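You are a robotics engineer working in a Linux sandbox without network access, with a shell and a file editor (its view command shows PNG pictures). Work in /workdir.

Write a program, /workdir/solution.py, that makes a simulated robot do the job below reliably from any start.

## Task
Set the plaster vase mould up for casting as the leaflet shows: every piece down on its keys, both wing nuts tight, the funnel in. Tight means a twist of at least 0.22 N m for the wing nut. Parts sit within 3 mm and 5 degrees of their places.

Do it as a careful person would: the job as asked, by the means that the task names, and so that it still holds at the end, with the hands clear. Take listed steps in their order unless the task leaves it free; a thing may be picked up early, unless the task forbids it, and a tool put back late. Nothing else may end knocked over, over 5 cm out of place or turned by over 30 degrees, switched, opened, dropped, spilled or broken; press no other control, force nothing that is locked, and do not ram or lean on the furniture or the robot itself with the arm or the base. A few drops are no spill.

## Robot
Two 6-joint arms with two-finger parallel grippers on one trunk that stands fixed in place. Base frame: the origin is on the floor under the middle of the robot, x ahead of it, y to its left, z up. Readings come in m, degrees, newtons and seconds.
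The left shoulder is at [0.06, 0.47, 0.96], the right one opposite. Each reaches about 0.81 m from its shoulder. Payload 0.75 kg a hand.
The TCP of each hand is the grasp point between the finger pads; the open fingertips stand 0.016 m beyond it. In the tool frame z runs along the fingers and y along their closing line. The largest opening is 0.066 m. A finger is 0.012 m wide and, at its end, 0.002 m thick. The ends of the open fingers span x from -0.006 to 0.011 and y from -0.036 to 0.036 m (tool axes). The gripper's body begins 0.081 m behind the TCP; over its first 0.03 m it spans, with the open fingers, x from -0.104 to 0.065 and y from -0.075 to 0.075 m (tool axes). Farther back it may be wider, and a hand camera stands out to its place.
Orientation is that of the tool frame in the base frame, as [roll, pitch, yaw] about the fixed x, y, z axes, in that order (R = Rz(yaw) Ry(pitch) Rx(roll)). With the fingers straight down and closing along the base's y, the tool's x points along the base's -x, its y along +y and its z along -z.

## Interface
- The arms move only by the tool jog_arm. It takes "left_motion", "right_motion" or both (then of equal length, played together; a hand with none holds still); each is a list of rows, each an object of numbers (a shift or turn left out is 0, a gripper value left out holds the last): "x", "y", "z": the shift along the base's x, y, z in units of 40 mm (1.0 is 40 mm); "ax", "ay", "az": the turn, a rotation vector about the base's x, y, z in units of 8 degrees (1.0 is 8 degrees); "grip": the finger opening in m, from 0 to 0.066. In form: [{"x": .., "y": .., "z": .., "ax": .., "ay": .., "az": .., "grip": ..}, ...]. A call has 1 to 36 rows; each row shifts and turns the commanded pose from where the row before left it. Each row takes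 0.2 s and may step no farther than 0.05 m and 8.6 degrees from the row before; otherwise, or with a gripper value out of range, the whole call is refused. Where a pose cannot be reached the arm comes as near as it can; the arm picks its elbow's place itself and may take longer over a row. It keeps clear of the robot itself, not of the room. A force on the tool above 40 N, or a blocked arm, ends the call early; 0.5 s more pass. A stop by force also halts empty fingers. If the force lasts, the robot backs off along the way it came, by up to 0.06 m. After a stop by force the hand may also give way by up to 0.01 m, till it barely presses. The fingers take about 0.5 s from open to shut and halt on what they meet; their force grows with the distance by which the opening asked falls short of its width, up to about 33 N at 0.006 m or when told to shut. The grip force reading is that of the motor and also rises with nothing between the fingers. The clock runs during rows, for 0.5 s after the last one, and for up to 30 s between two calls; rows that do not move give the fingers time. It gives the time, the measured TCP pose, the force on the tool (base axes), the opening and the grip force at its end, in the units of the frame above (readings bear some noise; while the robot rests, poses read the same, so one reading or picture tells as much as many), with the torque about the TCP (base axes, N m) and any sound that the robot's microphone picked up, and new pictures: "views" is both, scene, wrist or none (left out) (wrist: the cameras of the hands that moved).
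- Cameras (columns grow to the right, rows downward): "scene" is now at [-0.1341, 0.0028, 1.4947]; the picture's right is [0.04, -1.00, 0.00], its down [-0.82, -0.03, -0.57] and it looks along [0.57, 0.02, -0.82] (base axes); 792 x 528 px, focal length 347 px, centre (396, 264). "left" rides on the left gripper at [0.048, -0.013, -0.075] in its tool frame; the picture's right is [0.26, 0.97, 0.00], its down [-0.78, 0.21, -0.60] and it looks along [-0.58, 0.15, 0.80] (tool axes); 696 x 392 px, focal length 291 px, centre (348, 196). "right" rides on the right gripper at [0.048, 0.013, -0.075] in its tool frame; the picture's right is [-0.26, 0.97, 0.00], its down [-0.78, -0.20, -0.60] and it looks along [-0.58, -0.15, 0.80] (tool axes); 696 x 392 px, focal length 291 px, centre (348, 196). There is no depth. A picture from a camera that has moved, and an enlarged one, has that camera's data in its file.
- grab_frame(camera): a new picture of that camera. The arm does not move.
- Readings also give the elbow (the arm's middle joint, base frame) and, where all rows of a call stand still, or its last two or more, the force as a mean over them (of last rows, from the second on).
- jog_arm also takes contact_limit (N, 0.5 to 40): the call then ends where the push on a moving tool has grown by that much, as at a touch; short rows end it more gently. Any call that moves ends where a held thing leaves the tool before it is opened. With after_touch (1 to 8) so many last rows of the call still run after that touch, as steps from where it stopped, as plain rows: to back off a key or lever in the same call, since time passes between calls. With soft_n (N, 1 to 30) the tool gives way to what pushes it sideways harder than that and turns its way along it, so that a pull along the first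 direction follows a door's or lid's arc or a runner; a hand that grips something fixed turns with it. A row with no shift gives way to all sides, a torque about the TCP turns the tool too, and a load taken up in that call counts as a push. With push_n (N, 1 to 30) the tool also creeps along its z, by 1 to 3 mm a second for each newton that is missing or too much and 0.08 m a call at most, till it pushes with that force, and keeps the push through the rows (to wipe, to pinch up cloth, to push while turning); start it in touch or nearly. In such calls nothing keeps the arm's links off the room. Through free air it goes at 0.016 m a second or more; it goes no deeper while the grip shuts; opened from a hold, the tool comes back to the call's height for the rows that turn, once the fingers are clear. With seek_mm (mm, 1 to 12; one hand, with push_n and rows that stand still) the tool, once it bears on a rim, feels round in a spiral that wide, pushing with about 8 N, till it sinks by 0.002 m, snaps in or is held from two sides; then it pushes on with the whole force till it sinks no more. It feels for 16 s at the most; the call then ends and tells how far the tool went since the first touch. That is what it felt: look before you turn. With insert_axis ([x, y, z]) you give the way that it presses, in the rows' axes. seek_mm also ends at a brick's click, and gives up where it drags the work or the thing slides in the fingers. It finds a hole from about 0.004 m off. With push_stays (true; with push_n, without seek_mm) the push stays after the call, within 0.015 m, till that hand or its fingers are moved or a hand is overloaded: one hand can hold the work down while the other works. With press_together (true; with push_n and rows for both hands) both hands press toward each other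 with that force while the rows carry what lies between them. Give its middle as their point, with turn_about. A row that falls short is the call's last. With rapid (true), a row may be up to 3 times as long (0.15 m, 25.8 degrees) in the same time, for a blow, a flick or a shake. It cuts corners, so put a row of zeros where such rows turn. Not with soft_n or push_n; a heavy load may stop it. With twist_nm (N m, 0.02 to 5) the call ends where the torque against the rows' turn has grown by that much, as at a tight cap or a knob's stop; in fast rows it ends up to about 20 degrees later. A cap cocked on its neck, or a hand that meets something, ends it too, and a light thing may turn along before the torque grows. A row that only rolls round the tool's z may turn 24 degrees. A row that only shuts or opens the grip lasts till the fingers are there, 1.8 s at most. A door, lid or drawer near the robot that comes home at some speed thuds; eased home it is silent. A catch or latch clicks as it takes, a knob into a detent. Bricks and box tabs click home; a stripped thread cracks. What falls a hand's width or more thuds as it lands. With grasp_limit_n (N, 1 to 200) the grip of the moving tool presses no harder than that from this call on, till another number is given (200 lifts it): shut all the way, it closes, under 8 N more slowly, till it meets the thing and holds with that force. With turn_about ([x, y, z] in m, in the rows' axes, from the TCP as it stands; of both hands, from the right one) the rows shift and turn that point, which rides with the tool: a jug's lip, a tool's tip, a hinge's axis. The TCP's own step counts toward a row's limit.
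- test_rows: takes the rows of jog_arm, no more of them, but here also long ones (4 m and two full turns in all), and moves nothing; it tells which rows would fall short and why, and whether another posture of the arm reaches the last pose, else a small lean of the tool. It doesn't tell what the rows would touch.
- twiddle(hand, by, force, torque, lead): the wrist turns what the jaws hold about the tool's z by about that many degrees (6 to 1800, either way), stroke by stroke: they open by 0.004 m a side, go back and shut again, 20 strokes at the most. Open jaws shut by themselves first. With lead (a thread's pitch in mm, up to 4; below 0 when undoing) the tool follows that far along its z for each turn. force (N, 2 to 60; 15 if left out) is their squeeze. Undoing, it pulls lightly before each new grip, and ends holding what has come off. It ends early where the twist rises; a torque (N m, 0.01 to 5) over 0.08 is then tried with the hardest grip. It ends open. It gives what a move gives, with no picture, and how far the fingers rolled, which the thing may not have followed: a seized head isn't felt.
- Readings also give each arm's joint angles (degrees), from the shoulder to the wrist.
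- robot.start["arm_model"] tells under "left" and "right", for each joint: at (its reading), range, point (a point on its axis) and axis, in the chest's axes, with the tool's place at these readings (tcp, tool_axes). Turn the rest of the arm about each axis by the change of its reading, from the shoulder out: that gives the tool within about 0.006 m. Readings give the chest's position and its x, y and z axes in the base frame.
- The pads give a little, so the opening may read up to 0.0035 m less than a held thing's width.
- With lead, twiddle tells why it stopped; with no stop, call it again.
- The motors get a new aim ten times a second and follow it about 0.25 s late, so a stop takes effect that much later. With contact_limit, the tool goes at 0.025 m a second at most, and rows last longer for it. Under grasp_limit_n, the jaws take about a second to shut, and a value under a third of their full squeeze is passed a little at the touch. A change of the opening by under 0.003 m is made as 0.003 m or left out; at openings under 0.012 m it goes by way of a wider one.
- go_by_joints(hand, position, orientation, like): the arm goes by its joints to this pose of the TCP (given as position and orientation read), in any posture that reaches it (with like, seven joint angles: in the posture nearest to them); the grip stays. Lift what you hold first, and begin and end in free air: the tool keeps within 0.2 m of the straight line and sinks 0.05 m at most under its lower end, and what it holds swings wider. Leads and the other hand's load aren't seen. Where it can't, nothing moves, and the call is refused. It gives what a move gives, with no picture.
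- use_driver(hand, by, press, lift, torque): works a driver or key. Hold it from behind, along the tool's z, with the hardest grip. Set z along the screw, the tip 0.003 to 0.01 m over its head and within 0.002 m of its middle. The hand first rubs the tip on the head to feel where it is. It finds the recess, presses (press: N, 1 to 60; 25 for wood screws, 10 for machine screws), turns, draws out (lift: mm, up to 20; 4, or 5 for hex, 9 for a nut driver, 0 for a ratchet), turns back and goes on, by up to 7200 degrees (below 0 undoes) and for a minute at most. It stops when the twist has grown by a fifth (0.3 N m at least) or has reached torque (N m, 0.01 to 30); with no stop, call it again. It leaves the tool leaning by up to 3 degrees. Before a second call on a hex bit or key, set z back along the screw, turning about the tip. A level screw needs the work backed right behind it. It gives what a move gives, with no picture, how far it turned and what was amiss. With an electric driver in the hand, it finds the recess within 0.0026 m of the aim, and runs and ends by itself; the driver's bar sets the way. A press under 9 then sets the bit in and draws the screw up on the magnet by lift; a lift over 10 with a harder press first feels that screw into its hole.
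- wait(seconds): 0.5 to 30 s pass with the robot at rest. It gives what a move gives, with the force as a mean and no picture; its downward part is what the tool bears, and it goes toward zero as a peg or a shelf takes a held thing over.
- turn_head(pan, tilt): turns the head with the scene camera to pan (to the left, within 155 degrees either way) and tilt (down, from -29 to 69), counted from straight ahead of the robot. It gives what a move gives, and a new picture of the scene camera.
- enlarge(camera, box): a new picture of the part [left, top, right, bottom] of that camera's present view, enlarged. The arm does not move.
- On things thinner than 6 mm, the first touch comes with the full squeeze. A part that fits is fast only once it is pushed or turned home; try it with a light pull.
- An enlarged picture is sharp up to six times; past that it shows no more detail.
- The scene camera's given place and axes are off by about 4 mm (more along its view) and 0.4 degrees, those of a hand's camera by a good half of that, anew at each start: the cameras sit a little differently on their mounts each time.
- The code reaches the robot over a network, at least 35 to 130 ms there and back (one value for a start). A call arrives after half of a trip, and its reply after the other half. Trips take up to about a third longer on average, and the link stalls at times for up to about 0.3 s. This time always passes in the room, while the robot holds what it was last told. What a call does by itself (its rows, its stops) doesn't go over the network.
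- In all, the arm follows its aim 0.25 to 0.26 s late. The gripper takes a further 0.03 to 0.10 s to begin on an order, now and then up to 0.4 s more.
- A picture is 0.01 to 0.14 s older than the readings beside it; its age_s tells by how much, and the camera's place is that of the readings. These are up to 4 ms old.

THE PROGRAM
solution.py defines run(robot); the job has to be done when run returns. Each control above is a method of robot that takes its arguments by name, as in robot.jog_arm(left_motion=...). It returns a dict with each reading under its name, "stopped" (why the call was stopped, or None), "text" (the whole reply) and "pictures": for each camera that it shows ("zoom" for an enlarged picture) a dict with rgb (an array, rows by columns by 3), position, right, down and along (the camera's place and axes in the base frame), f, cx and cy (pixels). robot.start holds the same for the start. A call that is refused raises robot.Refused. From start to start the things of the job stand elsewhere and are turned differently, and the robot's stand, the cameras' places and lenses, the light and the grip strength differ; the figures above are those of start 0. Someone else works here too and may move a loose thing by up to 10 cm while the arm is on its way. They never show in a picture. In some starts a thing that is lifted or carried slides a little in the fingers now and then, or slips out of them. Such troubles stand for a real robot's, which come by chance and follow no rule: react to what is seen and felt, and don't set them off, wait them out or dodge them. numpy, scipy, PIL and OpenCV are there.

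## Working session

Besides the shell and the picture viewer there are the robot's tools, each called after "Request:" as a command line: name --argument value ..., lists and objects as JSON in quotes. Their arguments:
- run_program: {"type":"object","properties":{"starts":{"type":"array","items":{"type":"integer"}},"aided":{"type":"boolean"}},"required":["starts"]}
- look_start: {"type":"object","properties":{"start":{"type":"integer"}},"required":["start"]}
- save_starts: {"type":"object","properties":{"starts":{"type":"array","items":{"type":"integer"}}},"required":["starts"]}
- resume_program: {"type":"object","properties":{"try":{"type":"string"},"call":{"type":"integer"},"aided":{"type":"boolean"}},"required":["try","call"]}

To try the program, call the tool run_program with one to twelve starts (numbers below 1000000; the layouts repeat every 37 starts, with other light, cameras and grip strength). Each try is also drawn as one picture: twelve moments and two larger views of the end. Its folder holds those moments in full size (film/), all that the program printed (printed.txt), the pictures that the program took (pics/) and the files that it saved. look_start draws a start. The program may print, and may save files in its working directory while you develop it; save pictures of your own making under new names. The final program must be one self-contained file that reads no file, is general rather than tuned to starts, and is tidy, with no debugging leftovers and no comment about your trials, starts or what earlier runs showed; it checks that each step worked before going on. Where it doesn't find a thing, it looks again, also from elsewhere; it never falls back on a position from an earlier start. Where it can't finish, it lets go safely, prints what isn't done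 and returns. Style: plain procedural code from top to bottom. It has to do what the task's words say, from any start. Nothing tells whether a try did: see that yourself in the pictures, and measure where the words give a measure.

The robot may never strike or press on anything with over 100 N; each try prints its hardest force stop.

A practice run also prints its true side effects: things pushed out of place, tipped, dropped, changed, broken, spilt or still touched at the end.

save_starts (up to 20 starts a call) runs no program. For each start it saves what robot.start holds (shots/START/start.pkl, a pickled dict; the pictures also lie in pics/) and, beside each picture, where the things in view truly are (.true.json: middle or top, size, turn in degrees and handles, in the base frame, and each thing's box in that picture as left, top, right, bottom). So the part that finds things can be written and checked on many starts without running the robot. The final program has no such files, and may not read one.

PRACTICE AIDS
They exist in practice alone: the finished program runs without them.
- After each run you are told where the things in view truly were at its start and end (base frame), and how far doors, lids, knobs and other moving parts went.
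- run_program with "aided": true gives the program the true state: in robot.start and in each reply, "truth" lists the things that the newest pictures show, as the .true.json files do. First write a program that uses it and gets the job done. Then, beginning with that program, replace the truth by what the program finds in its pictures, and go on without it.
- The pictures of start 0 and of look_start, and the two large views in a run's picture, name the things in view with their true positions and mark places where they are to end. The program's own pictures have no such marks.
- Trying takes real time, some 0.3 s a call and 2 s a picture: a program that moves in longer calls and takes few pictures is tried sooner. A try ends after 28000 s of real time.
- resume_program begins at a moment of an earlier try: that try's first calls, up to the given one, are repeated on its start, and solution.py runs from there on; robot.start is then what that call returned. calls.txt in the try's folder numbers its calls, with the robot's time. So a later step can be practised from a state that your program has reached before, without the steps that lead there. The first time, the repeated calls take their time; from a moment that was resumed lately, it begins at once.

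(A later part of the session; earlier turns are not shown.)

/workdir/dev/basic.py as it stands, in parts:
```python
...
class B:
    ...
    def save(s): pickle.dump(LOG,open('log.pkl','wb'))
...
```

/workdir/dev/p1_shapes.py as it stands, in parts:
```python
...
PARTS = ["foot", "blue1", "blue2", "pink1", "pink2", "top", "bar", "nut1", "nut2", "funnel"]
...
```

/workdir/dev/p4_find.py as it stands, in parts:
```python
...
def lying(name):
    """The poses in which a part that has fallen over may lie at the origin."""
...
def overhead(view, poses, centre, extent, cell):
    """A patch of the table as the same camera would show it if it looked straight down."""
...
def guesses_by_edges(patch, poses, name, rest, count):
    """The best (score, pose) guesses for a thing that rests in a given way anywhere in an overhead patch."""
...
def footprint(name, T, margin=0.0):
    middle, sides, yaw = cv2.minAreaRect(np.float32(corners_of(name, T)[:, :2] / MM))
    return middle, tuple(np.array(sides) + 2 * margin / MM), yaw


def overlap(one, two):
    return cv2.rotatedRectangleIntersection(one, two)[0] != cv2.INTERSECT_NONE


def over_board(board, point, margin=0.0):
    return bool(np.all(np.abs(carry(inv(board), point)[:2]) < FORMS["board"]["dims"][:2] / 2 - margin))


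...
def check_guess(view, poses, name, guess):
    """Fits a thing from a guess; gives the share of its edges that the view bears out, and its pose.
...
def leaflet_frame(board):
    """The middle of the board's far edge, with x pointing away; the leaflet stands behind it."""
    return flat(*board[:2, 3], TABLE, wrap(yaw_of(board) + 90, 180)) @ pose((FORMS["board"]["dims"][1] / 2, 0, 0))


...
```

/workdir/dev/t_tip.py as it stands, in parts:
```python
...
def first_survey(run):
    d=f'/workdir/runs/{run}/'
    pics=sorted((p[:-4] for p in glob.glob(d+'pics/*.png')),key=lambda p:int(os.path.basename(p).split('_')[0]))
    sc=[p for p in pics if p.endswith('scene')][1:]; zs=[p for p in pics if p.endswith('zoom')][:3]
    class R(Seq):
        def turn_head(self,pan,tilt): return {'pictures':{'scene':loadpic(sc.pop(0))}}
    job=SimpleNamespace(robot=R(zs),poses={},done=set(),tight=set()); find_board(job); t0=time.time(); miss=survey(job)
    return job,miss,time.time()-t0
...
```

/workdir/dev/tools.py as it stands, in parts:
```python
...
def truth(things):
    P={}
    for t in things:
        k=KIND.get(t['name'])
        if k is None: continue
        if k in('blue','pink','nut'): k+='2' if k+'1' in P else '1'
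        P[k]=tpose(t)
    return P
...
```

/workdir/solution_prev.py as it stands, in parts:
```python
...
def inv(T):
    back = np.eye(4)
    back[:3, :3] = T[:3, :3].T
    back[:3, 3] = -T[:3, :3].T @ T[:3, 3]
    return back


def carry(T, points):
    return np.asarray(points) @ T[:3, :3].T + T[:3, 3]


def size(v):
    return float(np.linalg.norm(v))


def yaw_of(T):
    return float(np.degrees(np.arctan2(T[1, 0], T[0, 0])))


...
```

```bash
cd /workdir; sed -n '1,46p;104,128p;532,720p' runs/035_start178/dbg.txt | cut -c1-170
```

```text
  search board 0.84 (array([0.435, 0.039, 0.75 ]), -90)
  search base 0.94 (array([0.475, 0.038, 0.76 ]), 90)
  search foot 0.93 (array([0.335, 0.239, 0.76 ]), 90)
  search blue1 0.99 (array([0.536, 0.319, 0.76 ]), 0)
  search blue2 0.97 (array([0.436, 0.218, 0.76 ]), -90)
  search pink1 0.99 (array([0.536, 0.219, 0.76 ]), 90)
  search pink2 0.97 (array([0.436, 0.319, 0.76 ]), 0)
  search top 0.99 (array([ 0.416, -0.269,  0.76 ]), 5)
  search funnel 0.75 (array([ 0.407, -0.165,  0.76 ]), -5)
  search bar 0.98 (array([0.297, 0.035, 0.76 ]), 105)
  search nut1 0.96 (array([ 0.569, -0.061,  0.76 ]), 138)
  search nut2 0.54 (array([ 0.588, -0.058,  0.76 ]), 57)
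  search nut2 0.57 (array([0.559, 0.301, 0.769]), 21)
  search nut2 0.62 (array([0.556, 0.3  , 0.769]), 21)
  search nut2 0.7 (array([0.543, 0.142, 0.769]), 10)
  search nut2 0.81 (array([ 0.618, -0.062,  0.764]), -94)
  search nut2 0.52 (array([ 0.591, -0.06 ,  0.76 ]), 57)
  search nut2 0.58 (array([0.562, 0.301, 0.769]), 21)
  search nut2 0.54 (array([ 0.441, -0.16 ,  0.769]), 171)
  search nut2 0.69 (array([0.544, 0.141, 0.769]), 10)
  search nut2 0.82 (array([ 0.621, -0.063,  0.764]), -93)
mount left 0.94 [-1.61  1.07  1.41] [-0.19  0.02 -0.09]
      [o001]
mount right 0.93 [ 1.37 -1.1   1.29] [0.13 0.08 0.06]
      [o002]
      [o003]
   sight 0.89 [-3.3  9.7  1.5] [1.5 0.6 1.1] off [-3.3  9.7  1.5] [1.5 0.6 1.1] 
  search nut2 0.48 (array([0.287, 0.54 , 0.754]), 35)
      [o004]
   sight 0.9 [-3.4  9.2  1.7] [1.4 0.9 1.1] off [-3.4  9.2  1.7] [1.4 0.9 1.1] 
  search nut2 0.53 (array([ 0.636, -0.033,  0.75 ]), 162)
      [o005]
   sight 0.9 [-1.8  9.7  0.4] [ 1.8 -0.   1.1] off [-1.8  9.7  0.4] [ 1.8 -0.   1.1] 
  search nut2 0.77 (array([0.636, 0.118, 0.753]), -130)
      [o006]
   sight 0.94 [-2.6 10.4  1.6] [1.6 0.6 1.1] off [-2.6 10.4  1.6] [1.6 0.6 1.1] 
  search nut2 0.64 (array([0.405, 0.228, 0.76 ]), 95)
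      [o007]
   sight 0.94 [-4.8  4.9  1.3] [ 0.1  0.8 -1.6] off [-4.8  4.9  1.3] [ 0.1  0.8 -1.6] 
  search nut2 0.67 (array([ 0.61 , -0.171,  0.751]), 127)
      [o008]
   sight 0.87 [-4.4  4.   1.8] [ 0.4  1.1 -1.4] off [-4.4  4.   1.8] [ 0.4  1.1 -1.4] 
  search nut2 0.71 (array([0.654, 0.127, 0.75 ]), 100)
      [o009]
   sight 0.89 [-3.6  4.   1.4] [-0.3  0.7 -1.5] off [-3.6  4.   1.4] [-0.3  0.7 -1.5] 
  search nut2 0.84 (array([ 0.621, -0.019,  0.755]), 8)
FERRY nut2 right 43.8 [ 0.523 -0.33 ] [-0.  1.  0.]  307.6
   thing [-0.1 -1.3 -0. ] [-0.  -0.   1.1] nut2:0.87/198 top:0.89/254 bar:0.12/8 funnel:0.92/92 board:1.00/203
      [o019]
   sight 0.83 [-4.3  1.4  4.6] [ 0.2  1.2 -1.5] off [-3.  -0.4  2.3] [1.  0.3 0.4] L
   thing [-0.1 -0.8  0. ] [-0.  -0.  -0.4] nut2:0.88/198 top:0.86/199 funnel:1.00/42 board:0.99/170
      [o020]
   sight 0.84 [-4.3  1.1  5.6] [ 0.2  1.8 -1.5] off [-0.  -0.4  0.9] [0.  0.5 0.1] 
   settle 0.9 [-0.3  0.4 -1.1] [-0.3 -0.6 -0.3]
  reach nut2 short 3.4 [ 0.8 -0.6  3.4]
STOPPED 334.1 stopped in row 1 (right hand): the force on the tool passed its limit at 55 N (the readings are from after the stop); the commanded pose is now the measured
  grip nut2 width 0.0385 33.0
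   hold 0.93 [-0.2 -0.6  0.6] [0.2 0.3 1.5]
   load Hnut2:0.94/254 top:0.98/118 board:1.00/131
      [o021]
   sight 0.94 [-1.4  5.1  5.4] [ 0.4  0.8 -1. ] off [ 0.4  0.9 -0.4] [ 0.1 -0.7 -0.3] L
   hold 0.91 [-0. -0.  0.] [0.4 0.1 0.3]
   load Hnut2:0.97/255 top:0.59/85 board:0.89/132
      [o022]
   sight 0.85 [-0.4  4.5  4.1] [ 3.2  1.9 -1.5] off [ 1.1 -0.6 -1.4] [ 2.7  1.1 -0.5] 
   settle 1.3 [-1.2  0.5  0.3] [-2.7 -1.1  0.4]
   hold 0.93 [ 0.   0.1 -0. ] [ 0.5 -0.5  0.1]
   load Hnut2:0.98/244 top:0.83/46 board:0.96/96
      [o023]
   sight 0.93 [-0.2  4.2  3.5] [ 3.6  0.7 -0.9] off [ 0.2 -0.3 -0.6] [ 0.5 -1.2  0.5] 
  lower over -1.3 [ 0.1  0.3 -1.6] [ 0.4 -1.2  0.5]
FERRY nut2 right 21.6 [ 0.489 -0.316] [-0.2  1.  -0. ]  1103.0
   thing [ 1.5  0.8 -0. ] [0.  0.  0.7] nut2:0.88/198 funnel:0.93/114 board:0.76/325
      [o097]
   sight 0.84 [-3.6  4.1  2.3] [ 0.6  0.7 -1.3] off [-0.1  0.4  0.4] [ 0.2 -0.3  0.5] L
   thing [-0.4  0.1 -0. ] [0. 0. 0.] nut2:0.90/198 funnel:0.89/63 board:0.73/297
      [o098]
   sight 0.86 [-3.8  4.3  2.3] [ 0.4  0.8 -1.4] off [-0.2  0.2 -0. ] [-0.1  0.1 -0.2] 
   settle 1.8 [-1.2 -1.4  1.3] [ 0.2 -0.   0.4]
   settle 1.2 [ 0. -1. -0.] [-0.2 -0.1  0.4]
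   settle 0.8 [-0.1  0.4  1.1] [ 0.2  0.1 -0.3]
  reach nut2 short 1.2 [-0.5  0.3  1.2]
  grip nut2 width 0.0381 33.4
   hold 0.93 [0.9 0.4 0.3] [-0.3  0.9  2.6]
   load Hnut2:0.98/168 board:1.00/105
      [o099]
   sight 0.95 [-0.   3.4 -1.6] [ 0.8  0.9 -1.7] off [ 3.4 -0.6 -3.8] [ 0.4  0.  -0.1] L
   hold 0.93 [-0.1  0.   0.2] [0.4 0.8 0.3]
   load Hnut2:0.98/168 board:1.00/94
      [o100]
   sight 0.95 [ 2.1  2.1 -4.2] [ 0.8  0.6 -1.5] off [ 2.1 -1.3 -2.6] [ 0.  -0.3  0.2] 
   settle 2.7 [-2.2  1.6  3.3] [-0.5 -0.6  0.2]
   hold 0.93 [-0.1  0.   0.1] [ 0.5 -0.   0.1]
   load Hnut2:0.96/161 board:1.00/80
      [o101]
   sight 0.93 [ 0.8  2.7 -3.3] [ 1.1  0.3 -1.2] off [-1.3  0.6  0.9] [ 0.3 -0.3  0.3] 
  lower over -2.7 [-1.   0.9 -2.8] [ 0.4 -0.1  0.3]
  gone nut2 0.56
  firm top:1.00[0.4 0.6] bar:0.96[-0.4  1. ]
  mould nut1 0.92 1 [-0.3  0.5  0.7] [ 0.8 -0.7 33.6]
      [o102]
  search nut2 0.67 (array([ 0.486, -0.323,  0.76 ]), 49)
  search nut2 0.63 (array([0.503, 0.102, 0.769]), -175)
  search nut2 0.6 (array([ 0.441, -0.16 ,  0.769]), 172)
  search nut2 0.54 (array([ 0.441, -0.189,  0.769]), 12)
  search nut2 0.83 (array([ 0.463, -0.165,  0.774]), -68)
      [o103]
   sight 0.95 [-3.7  8.9  1.1] [1.7 0.6 1.1] off [-0.6 -1.2 -0.1] [-0.1  0.   0.2] 
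  search nut2 0.6 (array([0.262, 0.516, 0.755]), 143)
      [o104]
   sight 0.95 [-4.1  9.2  1.5] [1.4 0.8 1.1] off [-0.3 -0.4  0.6] [-0.3  0.2 -0. ] 
  search nut2 0.67 (array([0.652, 0.112, 0.754]), 156)
      [o105]
   sight 0.92 [-2.5  9.9 -0.1] [ 1.8 -0.1  1.1] off [-0.8 -0.5 -1.1] [-0.1  0.   0. ] 
  search nut2 0.0 (array([0., 0., 0.]), 0)
      [o106]
   sight 0.95 [-3.   9.9  1.5] [1.7 0.6 1. ] off [ 0.3 -0.1  0.5] [-0.   0.1  0.1] 
  search nut2 0.55 (array([0.632, 0.216, 0.752]), 92)
      [o107]
   sight 0.92 [-5.3  5.4  0.2] [ 0.1  0.6 -1.7] off [-3.   1.4 -1.5] [-0.2 -0.3 -0.3] 
  search nut2 0.76 (array([ 0.49 , -0.321,  0.76 ]), 79)
CALL 589 ['nut2'] missing [] 1257.3
  TRUTH nut [0.497, -0.331, 0.768] [0.754, 0.781] 50.0 belief off [-7. 10.  6.]
SEAT nut2 right 0.1 1257.3
   thing [1.5 2.8 0. ] [  0.    0.  -66.4] nut2:0.46/274 board:1.00/168
      [o108]
   sight 0.45 [-3.8  5.3 10.7] [ 0.4  5.  -2.1] off [-1.6  1.5  9.6] [-0.1  4.2 -0.5] 
SETBACK 1 nut2 1268.0
  firm top:1.00[0.4 0.6] bar:0.97[-0.4  1. ]
  mould nut1 0.91 1 [-0.2  0.6  0.7] [ 1.2 -0.9 33.7]
      [o109]
  search nut2 0.71 (array([ 0.486, -0.323,  0.76 ]), 48)
  search nut2 0.63 (array([0.503, 0.102, 0.769]), -175)
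  search nut2 0.66 (array([0.504, 0.094, 0.769]), -165)
  search nut2 0.69 (array([0.5  , 0.124, 0.769]), 9)
  search nut2 0.63 (array([ 0.445, -0.187,  0.774]), 25)
      [o110]
   sight 0.94 [-3.5  8.9  1.1] [1.7 0.6 1.1] off [-0.3 -1.3 -0. ] [-0.1  0.1  0.2] 
  search nut2 0.58 (array([0.26 , 0.516, 0.756]), 153)
      [o111]
   sight 0.95 [-3.9  9.2  1.5] [1.4 0.9 1.1] off [-0.2 -0.4  0.6] [-0.3  0.2 -0. ] 
  search nut2 0.6 (array([ 0.629, -0.158,  0.75 ]), 167)
      [o112]
   sight 0.93 [-2.4 10.  -0.1] [ 1.8 -0.1  1.1] off [-0.7 -0.5 -1. ] [-0.   0.   0.1] 
  search nut2 0.0 (array([0., 0., 0.]), 0)
      [o113]
   sight 0.95 [-3.2  9.8  1.3] [1.7 0.6 1. ] off [ 0.1 -0.2  0.3] [-0.   0.1  0.1] 
  search nut2 0.57 (array([0.634, 0.216, 0.75 ]), -159)
      [o114]
   sight 0.92 [-4.7  6.   0.6] [-0.   0.8 -1.7] off [-2.4  2.1 -1. ] [-0.4 -0.1 -0.3] 
  search nut2 0.67 (array([ 0.492, -0.321,  0.76 ]), 164)
      [o115]
   sight 0.84 [-3.8  3.3  1.6] [ 0.4  1.2 -1.4] off [-1.7 -0.7  0.6] [ 0.   0.3 -0.2] 
  search nut2 0.78 (array([0.656, 0.121, 0.755]), 31)
      [o116]
   sight 0.94 [-3.3  3.2  1.7] [-0.1  0.8 -1.5] off [-0.9  0.3  0.5] [-0.1 -0.2 -0.2] 
  search nut2 0.53 (array([ 0.459, -0.199,  0.76 ]), 133)
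      [o117]
   sight 0.95 [-2.9  4.1  1.6] [ 0.   1.  -1.5] off [-0.7  0.3  0.2] [-0.3  0.  -0.2] 
  search nut2 0.6 (array([ 0.564, -0.637,  0.75 ]), 91)
CALL 619 ['nut2'] missing ['nut2'] 1383.5
  TRUTH nut [0.497, -0.331, 0.768] [0.754, 0.781] 50.0 belief off [-65. 428. 139.]
SETBACK 2 nut2 1383.5
  firm top:1.00[0.4 0.6] bar:0.96[-0.4  1. ]
  mould nut1 0.92 1 [-0.2  0.6  0.6] [ 1.2 -0.9 33.7]
      [o118]
  search nut2 0.69 (array([ 0.486, -0.323,  0.76 ]), 49)
  search nut2 0.64 (array([0.503, 0.102, 0.769]), -174)
  search nut2 0.78 (array([ 0.497, -0.056,  0.769]), 3)
  search nut2 0.63 (array([0.501, 0.124, 0.769]), 8)
  search nut2 0.71 (array([ 0.448, -0.199,  0.774]), -162)
      [o119]
   sight 0.94 [-3.4  8.8  1.2] [1.6 0.6 1.1] off [-0.3 -1.3  0.1] [-0.1  0.   0.2] 
  search nut2 0.56 (array([0.288, 0.534, 0.754]), 29)
      [o120]
   sight 0.95 [-3.8  9.2  1.4] [1.4 0.9 1.1] off [-0.  -0.4  0.5] [-0.3  0.2 -0. ] 
  search nut2 0.74 (array([ 0.654, -0.106,  0.755]), 149)
      [o121]
   sight 0.93 [-2.5  9.9 -0. ] [ 1.8 -0.2  1.1] off [-0.9 -0.5 -0.9] [-0.  -0.   0.1] 
  search nut2 0.0 (array([0., 0., 0.]), 0)
      [o122]
   sight 0.95 [-2.9  9.2  1.4] [1.8 0.6 1. ] off [ 0.3 -0.8  0.3] [0.  0.1 0. ] 
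  search nut2 0.57 (array([0.631, 0.215, 0.752]), 91)
      [o123]
   sight 0.92 [-4.8  5.8  0.2] [ 0.   0.8 -1.7] off [-2.5  1.8 -1.4] [-0.3 -0.2 -0.3] 
  search nut2 0.65 (array([ 0.49 , -0.321,  0.76 ]), 76)
      [o124]
   sight 0.84 [-3.6  3.5  1.4] [ 0.5  1.2 -1.4] off [-1.4 -0.5  0.3] [ 0.1  0.3 -0.2] 
  search nut2 0.79 (array([0.653, 0.122, 0.755]), 21)
CALL 639 ['nut2'] missing [] 1476.3
  TRUTH nut [0.497, -0.331, 0.768] [0.754, 0.781] 50.0 belief off [-65. 428. 139.]
SETBACK 3 nut2 1476.3
  gone nut2 0.7
  firm top:1.00[0.4 0.6] bar:0.96[-0.4  1. ]
  mould nut1 0.92 1 [-0.1  0.7  0.6] [ 1.3 -0.9 33.8]
      [o125]
  search nut2 0.67 (array([ 0.486, -0.323,  0.76 ]), 48)
  search nut2 0.61 (array([0.503, 0.102, 0.769]), -174)
  search nut2 0.77 (array([ 0.5  , -0.056,  0.769]), -6)
  search nut2 0.8 (array([0.502, 0.102, 0.769]), -176)
  search nut2 0.57 (array([ 0.449, -0.167,  0.774]), 127)
      [o126]
   sight 0.95 [-3.4  8.8  1.3] [1.6 0.6 1.1] off [-0.2 -1.3  0.1] [-0.1  0.   0.2] 
  search nut2 0.56 (array([0.261, 0.516, 0.755]), 150)
      [o127]
   sight 0.94 [-4.1  9.4  1.3] [1.4 0.9 1.1] off [-0.3 -0.2  0.4] [-0.3  0.2 -0. ] 
  search nut2 0.62 (array([0.631, 0.215, 0.752]), 82)
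      [o128]
   sight 0.93 [-2.4  9.8 -0. ] [ 1.8 -0.1  1.1] off [-0.8 -0.6 -1. ] [-0.  -0.   0.1] 
  search nut2 0.3 (array([0.385, 0.217, 0.76 ]), 151)
      [o129]
   sight 0.95 [-3.   9.7  1.4] [1.8 0.6 1. ] off [ 0.2 -0.3  0.3] [0.  0.1 0. ] 
  search nut2 0.57 (array([0.619, 0.201, 0.754]), 77)
      [o130]
   sight 0.92 [-4.5  6.7  0.9] [-0.1  0.8 -1.7] off [-2.2  2.8 -0.7] [-0.4 -0.1 -0.3] 
  search nut2 0.69 (array([ 0.483, -0.323,  0.76 ]), 66)
      [o131]
   sight 0.84 [-3.6  3.5  1.5] [ 0.5  1.2 -1.4] off [-1.5 -0.4  0.4] [ 0.1  0.3 -0.2] 
  search nut2 0.77 (array([0.654, 0.122, 0.754]), 14)
      [o132]
   sight 0.93 [-3.6  3.4  1.5] [-0.2  0.8 -1.5] off [-1.2  0.6  0.4] [-0.1 -0.2 -0.2] 
  search nut2 0.35 (array([ 0.473, -0.221,  0.76 ]), 0)
      [o133]
   sight 0.95 [-3.3  4.2  1.6] [-0.1  0.9 -1.5] off [-1.1  0.4  0.2] [-0.4 -0.  -0.2] 
  search nut2 0.64 (array([ 0.563, -0.633,  0.754]), 151)
CALL 663 ['nut2'] missing ['nut2'] 1591.7
  TRUTH nut [0.497, -0.331, 0.768] [0.754, 0.781] 50.0 belief off [-65. 428. 139.]
SETBACK 4 nut2 1591.7
  firm top:1.00[0.4 0.6] bar:0.96[-0.4  1. ]
  mould nut1 0.92 1 [-0.1  0.7  0.5] [ 1.3 -0.9 33.8]
      [o134]
  search nut2 0.65 (array([ 0.486, -0.323,  0.76 ]), 50)
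  search nut2 0.62 (array([0.503, 0.102, 0.769]), -175)
  search nut2 0.71 (array([ 0.5  , -0.056,  0.769]), -5)
  search nut2 0.62 (array([0.501, 0.124, 0.769]), 8)
  search nut2 0.56 (array([0.524, 0.124, 0.774]), -97)
      [o135]
   sight 0.94 [-3.5  8.6  1. ] [1.7 0.6 1.1] off [-0.3 -1.6 -0.1] [-0.1  0.1  0.2] 
  search nut2 0.6 (array([0.63 , 0.178, 0.75 ]), 138)
      [o136]
   sight 0.94 [-4.   9.2  1.3] [1.4 0.8 1.1] off [-0.2 -0.3  0.5] [-0.3  0.2 -0. ] 
  search nut2 0.62 (array([0.641, 0.229, 0.754]), 154)
      [o137]
   sight 0.93 [-2.4 10.1 -0. ] [ 1.8 -0.2  1.1] off [-0.7 -0.3 -0.9] [-0.1 -0.   0.1] 
  search nut2 0.0 (array([0., 0., 0.]), 0)
      [o138]
   sight 0.95 [-2.8  9.7  1. ] [1.7 0.6 1. ] off [ 0.4 -0.3 -0. ] [-0.1  0.1  0. ] 
  search nut2 0.58 (array([0.635, 0.224, 0.756]), 47)
      [o139]
   sight 0.92 [-4.7  5.7  0.5] [ 0.1  0.8 -1.7] off [-2.4  1.8 -1.1] [-0.3 -0.2 -0.3] 
  search nut2 0.73 (array([ 0.49 , -0.321,  0.76 ]), 78)
CALL 681 ['nut2'] missing [] 1666.0
  TRUTH nut [0.497, -0.331, 0.768] [0.754, 0.781] 50.0 belief off [-7. 10.  6.]
SEAT nut2 right 0.3 1666.0
   thing [ 0.9  5.3 -0. ] [ 0.  -0.  -0.2] nut2:0.43/273 board:0.96/433
      [o140]
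   sight 0.42 [-8.7  6.1 12.6] [-0.1  2.3 -2. ] off [-7.   2.1 11.2] [-0.7  1.4 -0.4] 
SETBACK 5 nut2 1676.2
  firm top:1.00[0.4 0.6] bar:0.96[-0.4  1. ]
  mould nut1 0.92 1 [-0.1  0.7  0.5] [ 1.3 -0.9 33.7]
```

```bash
cd /workdir/dev; python3 - <<'E'
from PIL import Image
import glob
d='/workdir/runs/035_start178/'
ims=[Image.open(glob.glob(d+f'o{k:03d}_*.jpg')[0]).crop((0,0,696,392)) for k in (98,100,101,108)]
out=Image.new('RGB',(1392,784))
for i,im in enumerate(ims): out.paste(im,(696*(i%2),392*(i//2)))
out.save('/tmp/a.png')
E
ls ../runs/035_start178/pics/*.png | sed 's#.*/##' | sort -n | awk -F_ '$1>540 && $1<600' | tr '\n' ' '
```

```text
541_left.png 547_left.png 554_left.png 563_left.png 570_left.png 576_left.png 582_left.png 585_zoom.png 586_zoom.png 587_zoom.png 588_zoom.png 593_right.png 596_right.png 
```

View /tmp/a.png

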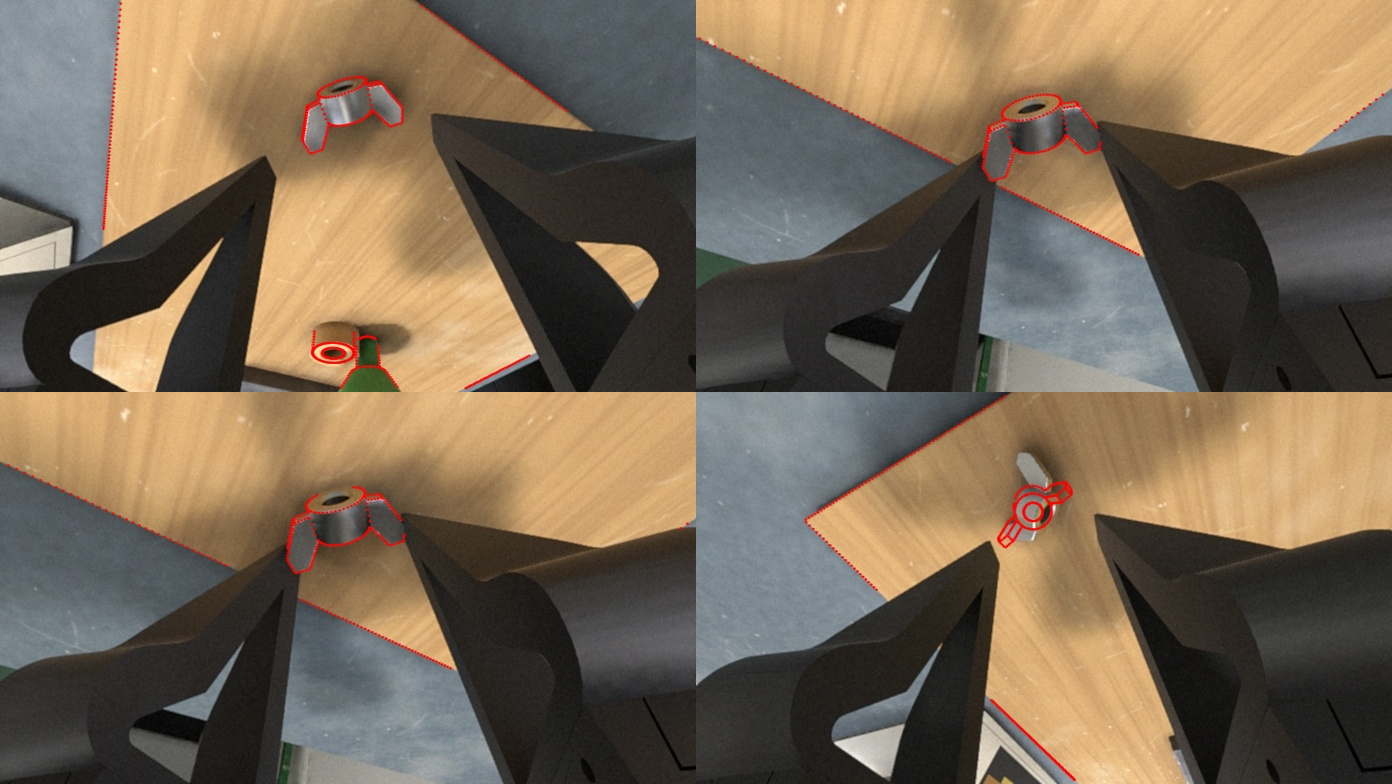

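```bash
cd /workdir/dev; grep -h "  gone" ../runs/02[3-9]_*/dbg.txt ../runs/03*/dbg.txt 2>/dev/null | awk '{k=$2; sub(/[12]$/,"",k); a[k]=a[k]" "$3} END{for(k in a) print k":"a[k]}'; cat > /tmp/rank.py <<'E'
import sys; runs=sys.argv[1:]; sys.argv=sys.argv[:1]
exec(open('/workdir/dev/t_tip.py').read().split("if __name__")[0])
keep={}
_fm=find_missing
def find_missing(poses,missing,looks): keep['looks']=looks; return _fm(poses,[m for m in missing if m!='nut2'],looks)
for folder in runs:
    job,miss,t=first_survey(folder); poses=job.poses
    patches=[(v,overhead(v,poses,m,(.5,.5),.001)) for v,m in keep['looks']]
    rest=lying('nut2')[-1]
    G=sorted([(value,T,view) for view,patch in patches for value,T in guesses_by_edges(patch,poses,'nut2',rest,40)],key=lambda g:-g[0])
    taken=[footprint(o,poses[o],-0.007) for o in ['base']+PARTS if o in poses]
    def vacant(T):
        b=carry(inv(leaflet_frame(poses['board'])),T[:3,3])
        return (b[0]<.06 or abs(b[1])>.3) and not any(overlap(footprint('nut2',T,-.005),p) for p in taken)
    G=[g for g in G if vacant(g[1])]
    print(folder,len(G),'top',[(round(g[0],2),g[1][:2,3].round(2).tolist()) for g in G[:16:2]])
    for k,(v,T,view) in enumerate(G):
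        if size(T[:2,3]-(.252,-.196))<.03:
            sh,U=check_guess(view,poses,'nut2',T); print('  rank',k,round(v,2),T[:2,3].round(3),round(yaw_of(T)),sh and round(sh,2),U[:3,3].round(3),round(yaw_of(U)))
E
(python3 /tmp/rank.py 035_start104 034_start104 032_start30 > /tmp/a.txt 2>&1 & python3 /tmp/rank.py 035_start178 035_start141 > /tmp/b.txt 2>&1; wait); cat /tmp/a.txt /tmp/b.txt | cut -c1-260; sed -n 56,80p tools.py
```

```text
funnel: 0.34 0.04 0.34 0.1 0.44 0.36 0.35 0.29 0.37 0.34 0.37 0.36 0.23 0.25 0.34 0.36 0.4 0.43
base: 0.47 0.33 0.44 0.59 0.41 0.46 0.47 0.4 0.45 0.65 0.42 0.64 0.42 0.46 0.5 0.35 0.36 0.43 0.64 0.43 0.62 0.71 0.52 0.7 0.44
nut: 0.26 0.69 0.69 0.68 0.66 0.72 0.11 0.4 0.31 0.42 0.87 0.23 0.43 0.59 0.71 0.69 0.59 0.66 0.59 0.54 0.67 0.63 0.6 0.64 0.64 0.56 0.61 0.7 0.56 0.7 0.58 0.69 0.51
foot: 0.37
pink: 0.35 0.27 0.36 0.32
top: 0.72 0.71 0.72 0.71 0.72 0.71 0.71
blue: 0.31
bar: 0.29 0.45 0.57 0.51
035_start104 183 top [(0.48, [0.62, -0.06]), (0.48, [0.62, -0.05]), (0.47, [0.62, -0.08]), (0.44, [0.62, -0.09]), (0.44, [0.6, -0.05]), (0.43, [0.62, -0.09]), (0.43, [0.6, -0.06]), (0.42, [0.62, -0.09])]
  rank 18 0.41 [ 0.258 -0.203] -103 0.94 [ 0.258 -0.205  0.764] -107
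  rank 19 0.41 [ 0.247 -0.201] 77 0.35 [ 0.255 -0.204  0.764] 77
  rank 85 0.36 [ 0.258 -0.198] -111 0.48 [ 0.26  -0.201  0.764] -124
  rank 86 0.36 [ 0.247 -0.194] 69 0.42 [ 0.25  -0.196  0.764] 71
  rank 169 0.32 [ 0.269 -0.193] -94 0.53 [ 0.272 -0.197  0.764] -95
  rank 170 0.32 [ 0.257 -0.192] 86 0.42 [ 0.265 -0.193  0.764] 74
  rank 173 0.32 [ 0.256 -0.19 ] -77 0.53 [ 0.256 -0.19   0.764] -57
  rank 174 0.32 [ 0.245 -0.192] 103 0.3 [ 0.246 -0.19   0.764] 94
034_start104 175 top [(0.48, [0.62, -0.06]), (0.48, [0.62, -0.05]), (0.47, [0.62, -0.08]), (0.44, [0.62, -0.09]), (0.44, [0.6, -0.05]), (0.43, [0.62, -0.09]), (0.43, [0.6, -0.06]), (0.41, [0.26, -0.2])]
  rank 14 0.41 [ 0.258 -0.203] -103 0.93 [ 0.258 -0.205  0.764] -106
  rank 15 0.41 [ 0.247 -0.201] 77 0.3 [ 0.254 -0.204  0.764] 80
  rank 32 0.39 [ 0.258 -0.199] -111 0.67 [ 0.26  -0.2    0.764] -102
  rank 33 0.39 [ 0.247 -0.195] 69 0.37 [ 0.252 -0.197  0.764] 68
  rank 123 0.34 [ 0.256 -0.191] -86 0.68 [ 0.259 -0.2    0.764] -87
  rank 124 0.34 [ 0.245 -0.192] 94 0.3 [ 0.247 -0.193  0.764] 91
032_start30 184 top [(0.45, [0.63, -0.06]), (0.43, [0.63, -0.07]), (0.43, [0.63, -0.07]), (0.42, [0.63, -0.07]), (0.4, [0.61, -0.03]), (0.4, [0.63, -0.03]), (0.39, [0.66, -0.11]), (0.39, [0.27, -0.19])]
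  rank 14 0.39 [ 0.267 -0.191] -103 0.93 [ 0.267 -0.191  0.764] -104
  rank 15 0.39 [ 0.256 -0.188] 77 0.38 [ 0.262 -0.19   0.764] 66
  rank 64 0.36 [ 0.267 -0.183] -103 0.95 [ 0.267 -0.191  0.764] -105
  rank 65 0.36 [ 0.256 -0.181] 77 0.41 [ 0.257 -0.181  0.764] 78
035_start178 177 top [(0.45, [0.61, -0.06]), (0.43, [0.61, -0.08]), (0.42, [0.61, -0.07]), (0.41, [0.61, -0.04]), (0.41, [0.61, -0.07]), (0.41, [0.61, -0.03]), (0.41, [0.59, -0.09]), (0.41, [0.59, -0.06])]
  rank 20 0.4 [ 0.254 -0.19 ] -103 0.95 [ 0.254 -0.192  0.764] -106
  rank 21 0.4 [ 0.243 -0.187] 77 0.38 [ 0.251 -0.19   0.764] 75
  rank 85 0.35 [ 0.254 -0.185] -111 0.42 [ 0.257 -0.186  0.764] -113
  rank 86 0.35 [ 0.243 -0.181] 69 0.41 [ 0.245 -0.182  0.764] 72
  rank 151 0.33 [ 0.252 -0.176] -77 0.6 [ 0.252 -0.179  0.764] -68
  rank 152 0.33 [ 0.241 -0.179] 103 0.33 [ 0.244 -0.179  0.764] 95
035_start141 176 top [(0.45, [0.61, -0.06]), (0.45, [0.61, -0.07]), (0.42, [0.6, -0.06]), (0.41, [0.6, -0.03]), (0.41, [0.61, -0.07]), (0.41, [0.61, -0.07]), (0.41, [0.46, -0.15]), (0.4, [0.25, -0.18])]
  rank 14 0.4 [ 0.255 -0.184] -111 0.48 [ 0.258 -0.187  0.764] -121
  rank 15 0.4 [ 0.244 -0.18 ] 69 0.37 [ 0.25  -0.183  0.764] 71
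  rank 16 0.4 [ 0.255 -0.19 ] -103 0.97 [ 0.256 -0.191  0.764] -106
  rank 17 0.4 [ 0.244 -0.187] 77 0.38 [ 0.252 -0.189  0.764] 75
  rank 174 0.32 [ 0.254 -0.176] -77 0.61 [ 0.254 -0.18   0.764] -69
  rank 175 0.32 [ 0.243 -0.179] 103 0.37 [ 0.25  -0.18   0.764] 106
        self.call+=1; return loadpic(self.dir+f'{self.call-self.first:03d}_{cam}')
    def grab_frame(self,camera): return {'pictures':{camera:self.pic(camera)}}
    def enlarge(self,camera,box): return {'pictures':{'zoom':self.pic('zoom')}}
def load_sight(run,f,done):
    kind,poses,arm,args=pickle.load(open(f,'rb')); call=int(f[:-4].split('_')[-1])
    st=pickle.load(open(sorted(glob.glob(f'/workdir/runs/{run}/state_*.pkl'))[0],'rb'))
    return kind,SimpleNamespace(robot=Replay(run,call),poses=poses,done=set(done),whole=st['whole'],arms=[arm]),arm,args
class Seq:
    """robot that replays the given pictures"""
    def __init__(self,paths): self.paths=list(paths)
    def grab_frame(self,camera): return {'pictures':{camera:loadpic(self.paths.pop(0))}}
    def enlarge(self,camera,box): return {'pictures':{'zoom':loadpic(self.paths.pop(0))}}
def sights(run):
    """all sights of a run, by order: (file, kind, job, arm, args)"""
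    import os
    d=f'/workdir/runs/{run}/'
    pics=sorted((p[:-4] for p in glob.glob(d+'pics/*.png')),key=lambda p:int(os.path.basename(p).split('_')[0]))
    idx=[k for k,p in enumerate(pics) if p.endswith(('left','right'))][2:]
    st=pickle.load(open(sorted(glob.glob(d+'state_*.pkl'))[0],'rb')); at=0
    for f in sorted(glob.glob(d+'s[0-9]*.pkl')):
        kind,poses,arm,args=pickle.load(open(f,'rb'))[:4]
        off=lambda k:size(np.array(json.load(open(pics[k]+'.json'))['position'])-(arm.read@arm.told_mount)[:3,3])
        while at<len(idx) and (off(idx[at])>0.004 or not pics[idx[at]].endswith(arm.name)): at+=1
        if at==len(idx): return
        k=idx[at]; at+=1
```

```bash
cd /workdir/dev; ls ../shots | tr '\n' ' '; cat > /tmp/far.py <<'E'
exec(open('/workdir/dev/tools.py').read())
import os
for s in sorted(map(int,os.listdir('/workdir/shots'))):
    th=json.load(open(f'/workdir/shots/{s}/pics/000_scene.true.json'))['things']; P=truth(th)
    if 'board' not in P: continue
    L=inv(leaflet_frame(P['board'])); lf=[carry(L,t['centre']).round(3) for t in th if 'leaflet' in t['name']]
    print(s,lf,{n:carry(L,T[:3,3])[:2].round(3).tolist() for n,T in P.items() if n!='board' and (not over_board(P['board'],T[:3,3],0.012))})
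E
python3 /tmp/far.py
```

```text
0 1 10 11 12 13 14 15 16 17 18 19 2 20 21 22 23 24 25 26 27 28 29 3 30 31 32 33 4 5 6 7 8 9 0 [array([ 0.109, -0.017,  0.133])] {'bar': [-0.314, -0.035], 'nut2': [-0.313, -0.191]}
1 [] {'bar': [-0.312, -0.073]}
2 [] {}
3 [array([0.152, 0.04 , 0.133])] {}
4 [] {'funnel': [-0.33, -0.036]}
5 [] {}
6 [array([0.144, 0.06 , 0.133])] {'funnel': [-0.318, -0.194]}
7 [array([0.125, 0.   , 0.133])] {}
8 [] {'nut1': [-0.313, -0.26]}
9 [array([0.137, 0.04 , 0.133])] {}
10 [array([0.124, 0.007, 0.133])] {'funnel': [0.014, -0.267]}
11 [] {}
12 [] {'nut2': [-0.333, -0.314]}
13 [array([0.135, 0.027, 0.133])] {}
14 [] {}
15 [] {'top': [-0.315, -0.316]}
16 [array([0.138, 0.019, 0.133])] {'top': [0.001, -0.275], 'nut1': [-0.337, -0.084]}
17 [] {}
18 [] {'funnel': [-0.319, -0.216]}
19 [] {}
20 [] {'nut1': [-0.313, -0.226], 'nut2': [-0.319, -0.145]}
21 [] {'foot': [-0.311, 0.274], 'nut2': [-0.342, -0.306]}
22 [] {'funnel': [-0.316, -0.297], 'nut2': [-0.332, -0.178]}
23 [] {}
24 [] {'top': [-0.313, -0.308], 'bar': [-0.325, -0.064]}
25 [] {}
26 [] {'nut1': [-0.336, -0.014]}
27 [] {'foot': [-0.313, 0.229], 'funnel': [0.013, -0.268]}
28 [] {'nut2': [-0.314, -0.009]}
29 [] {}
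30 [] {'nut2': [-0.348, -0.226]}
31 [] {'nut1': [-0.316, -0.172]}
32 [array([ 0.129, -0.045,  0.133])] {}
33 [] {'funnel': [-0.309, -0.19]}
```

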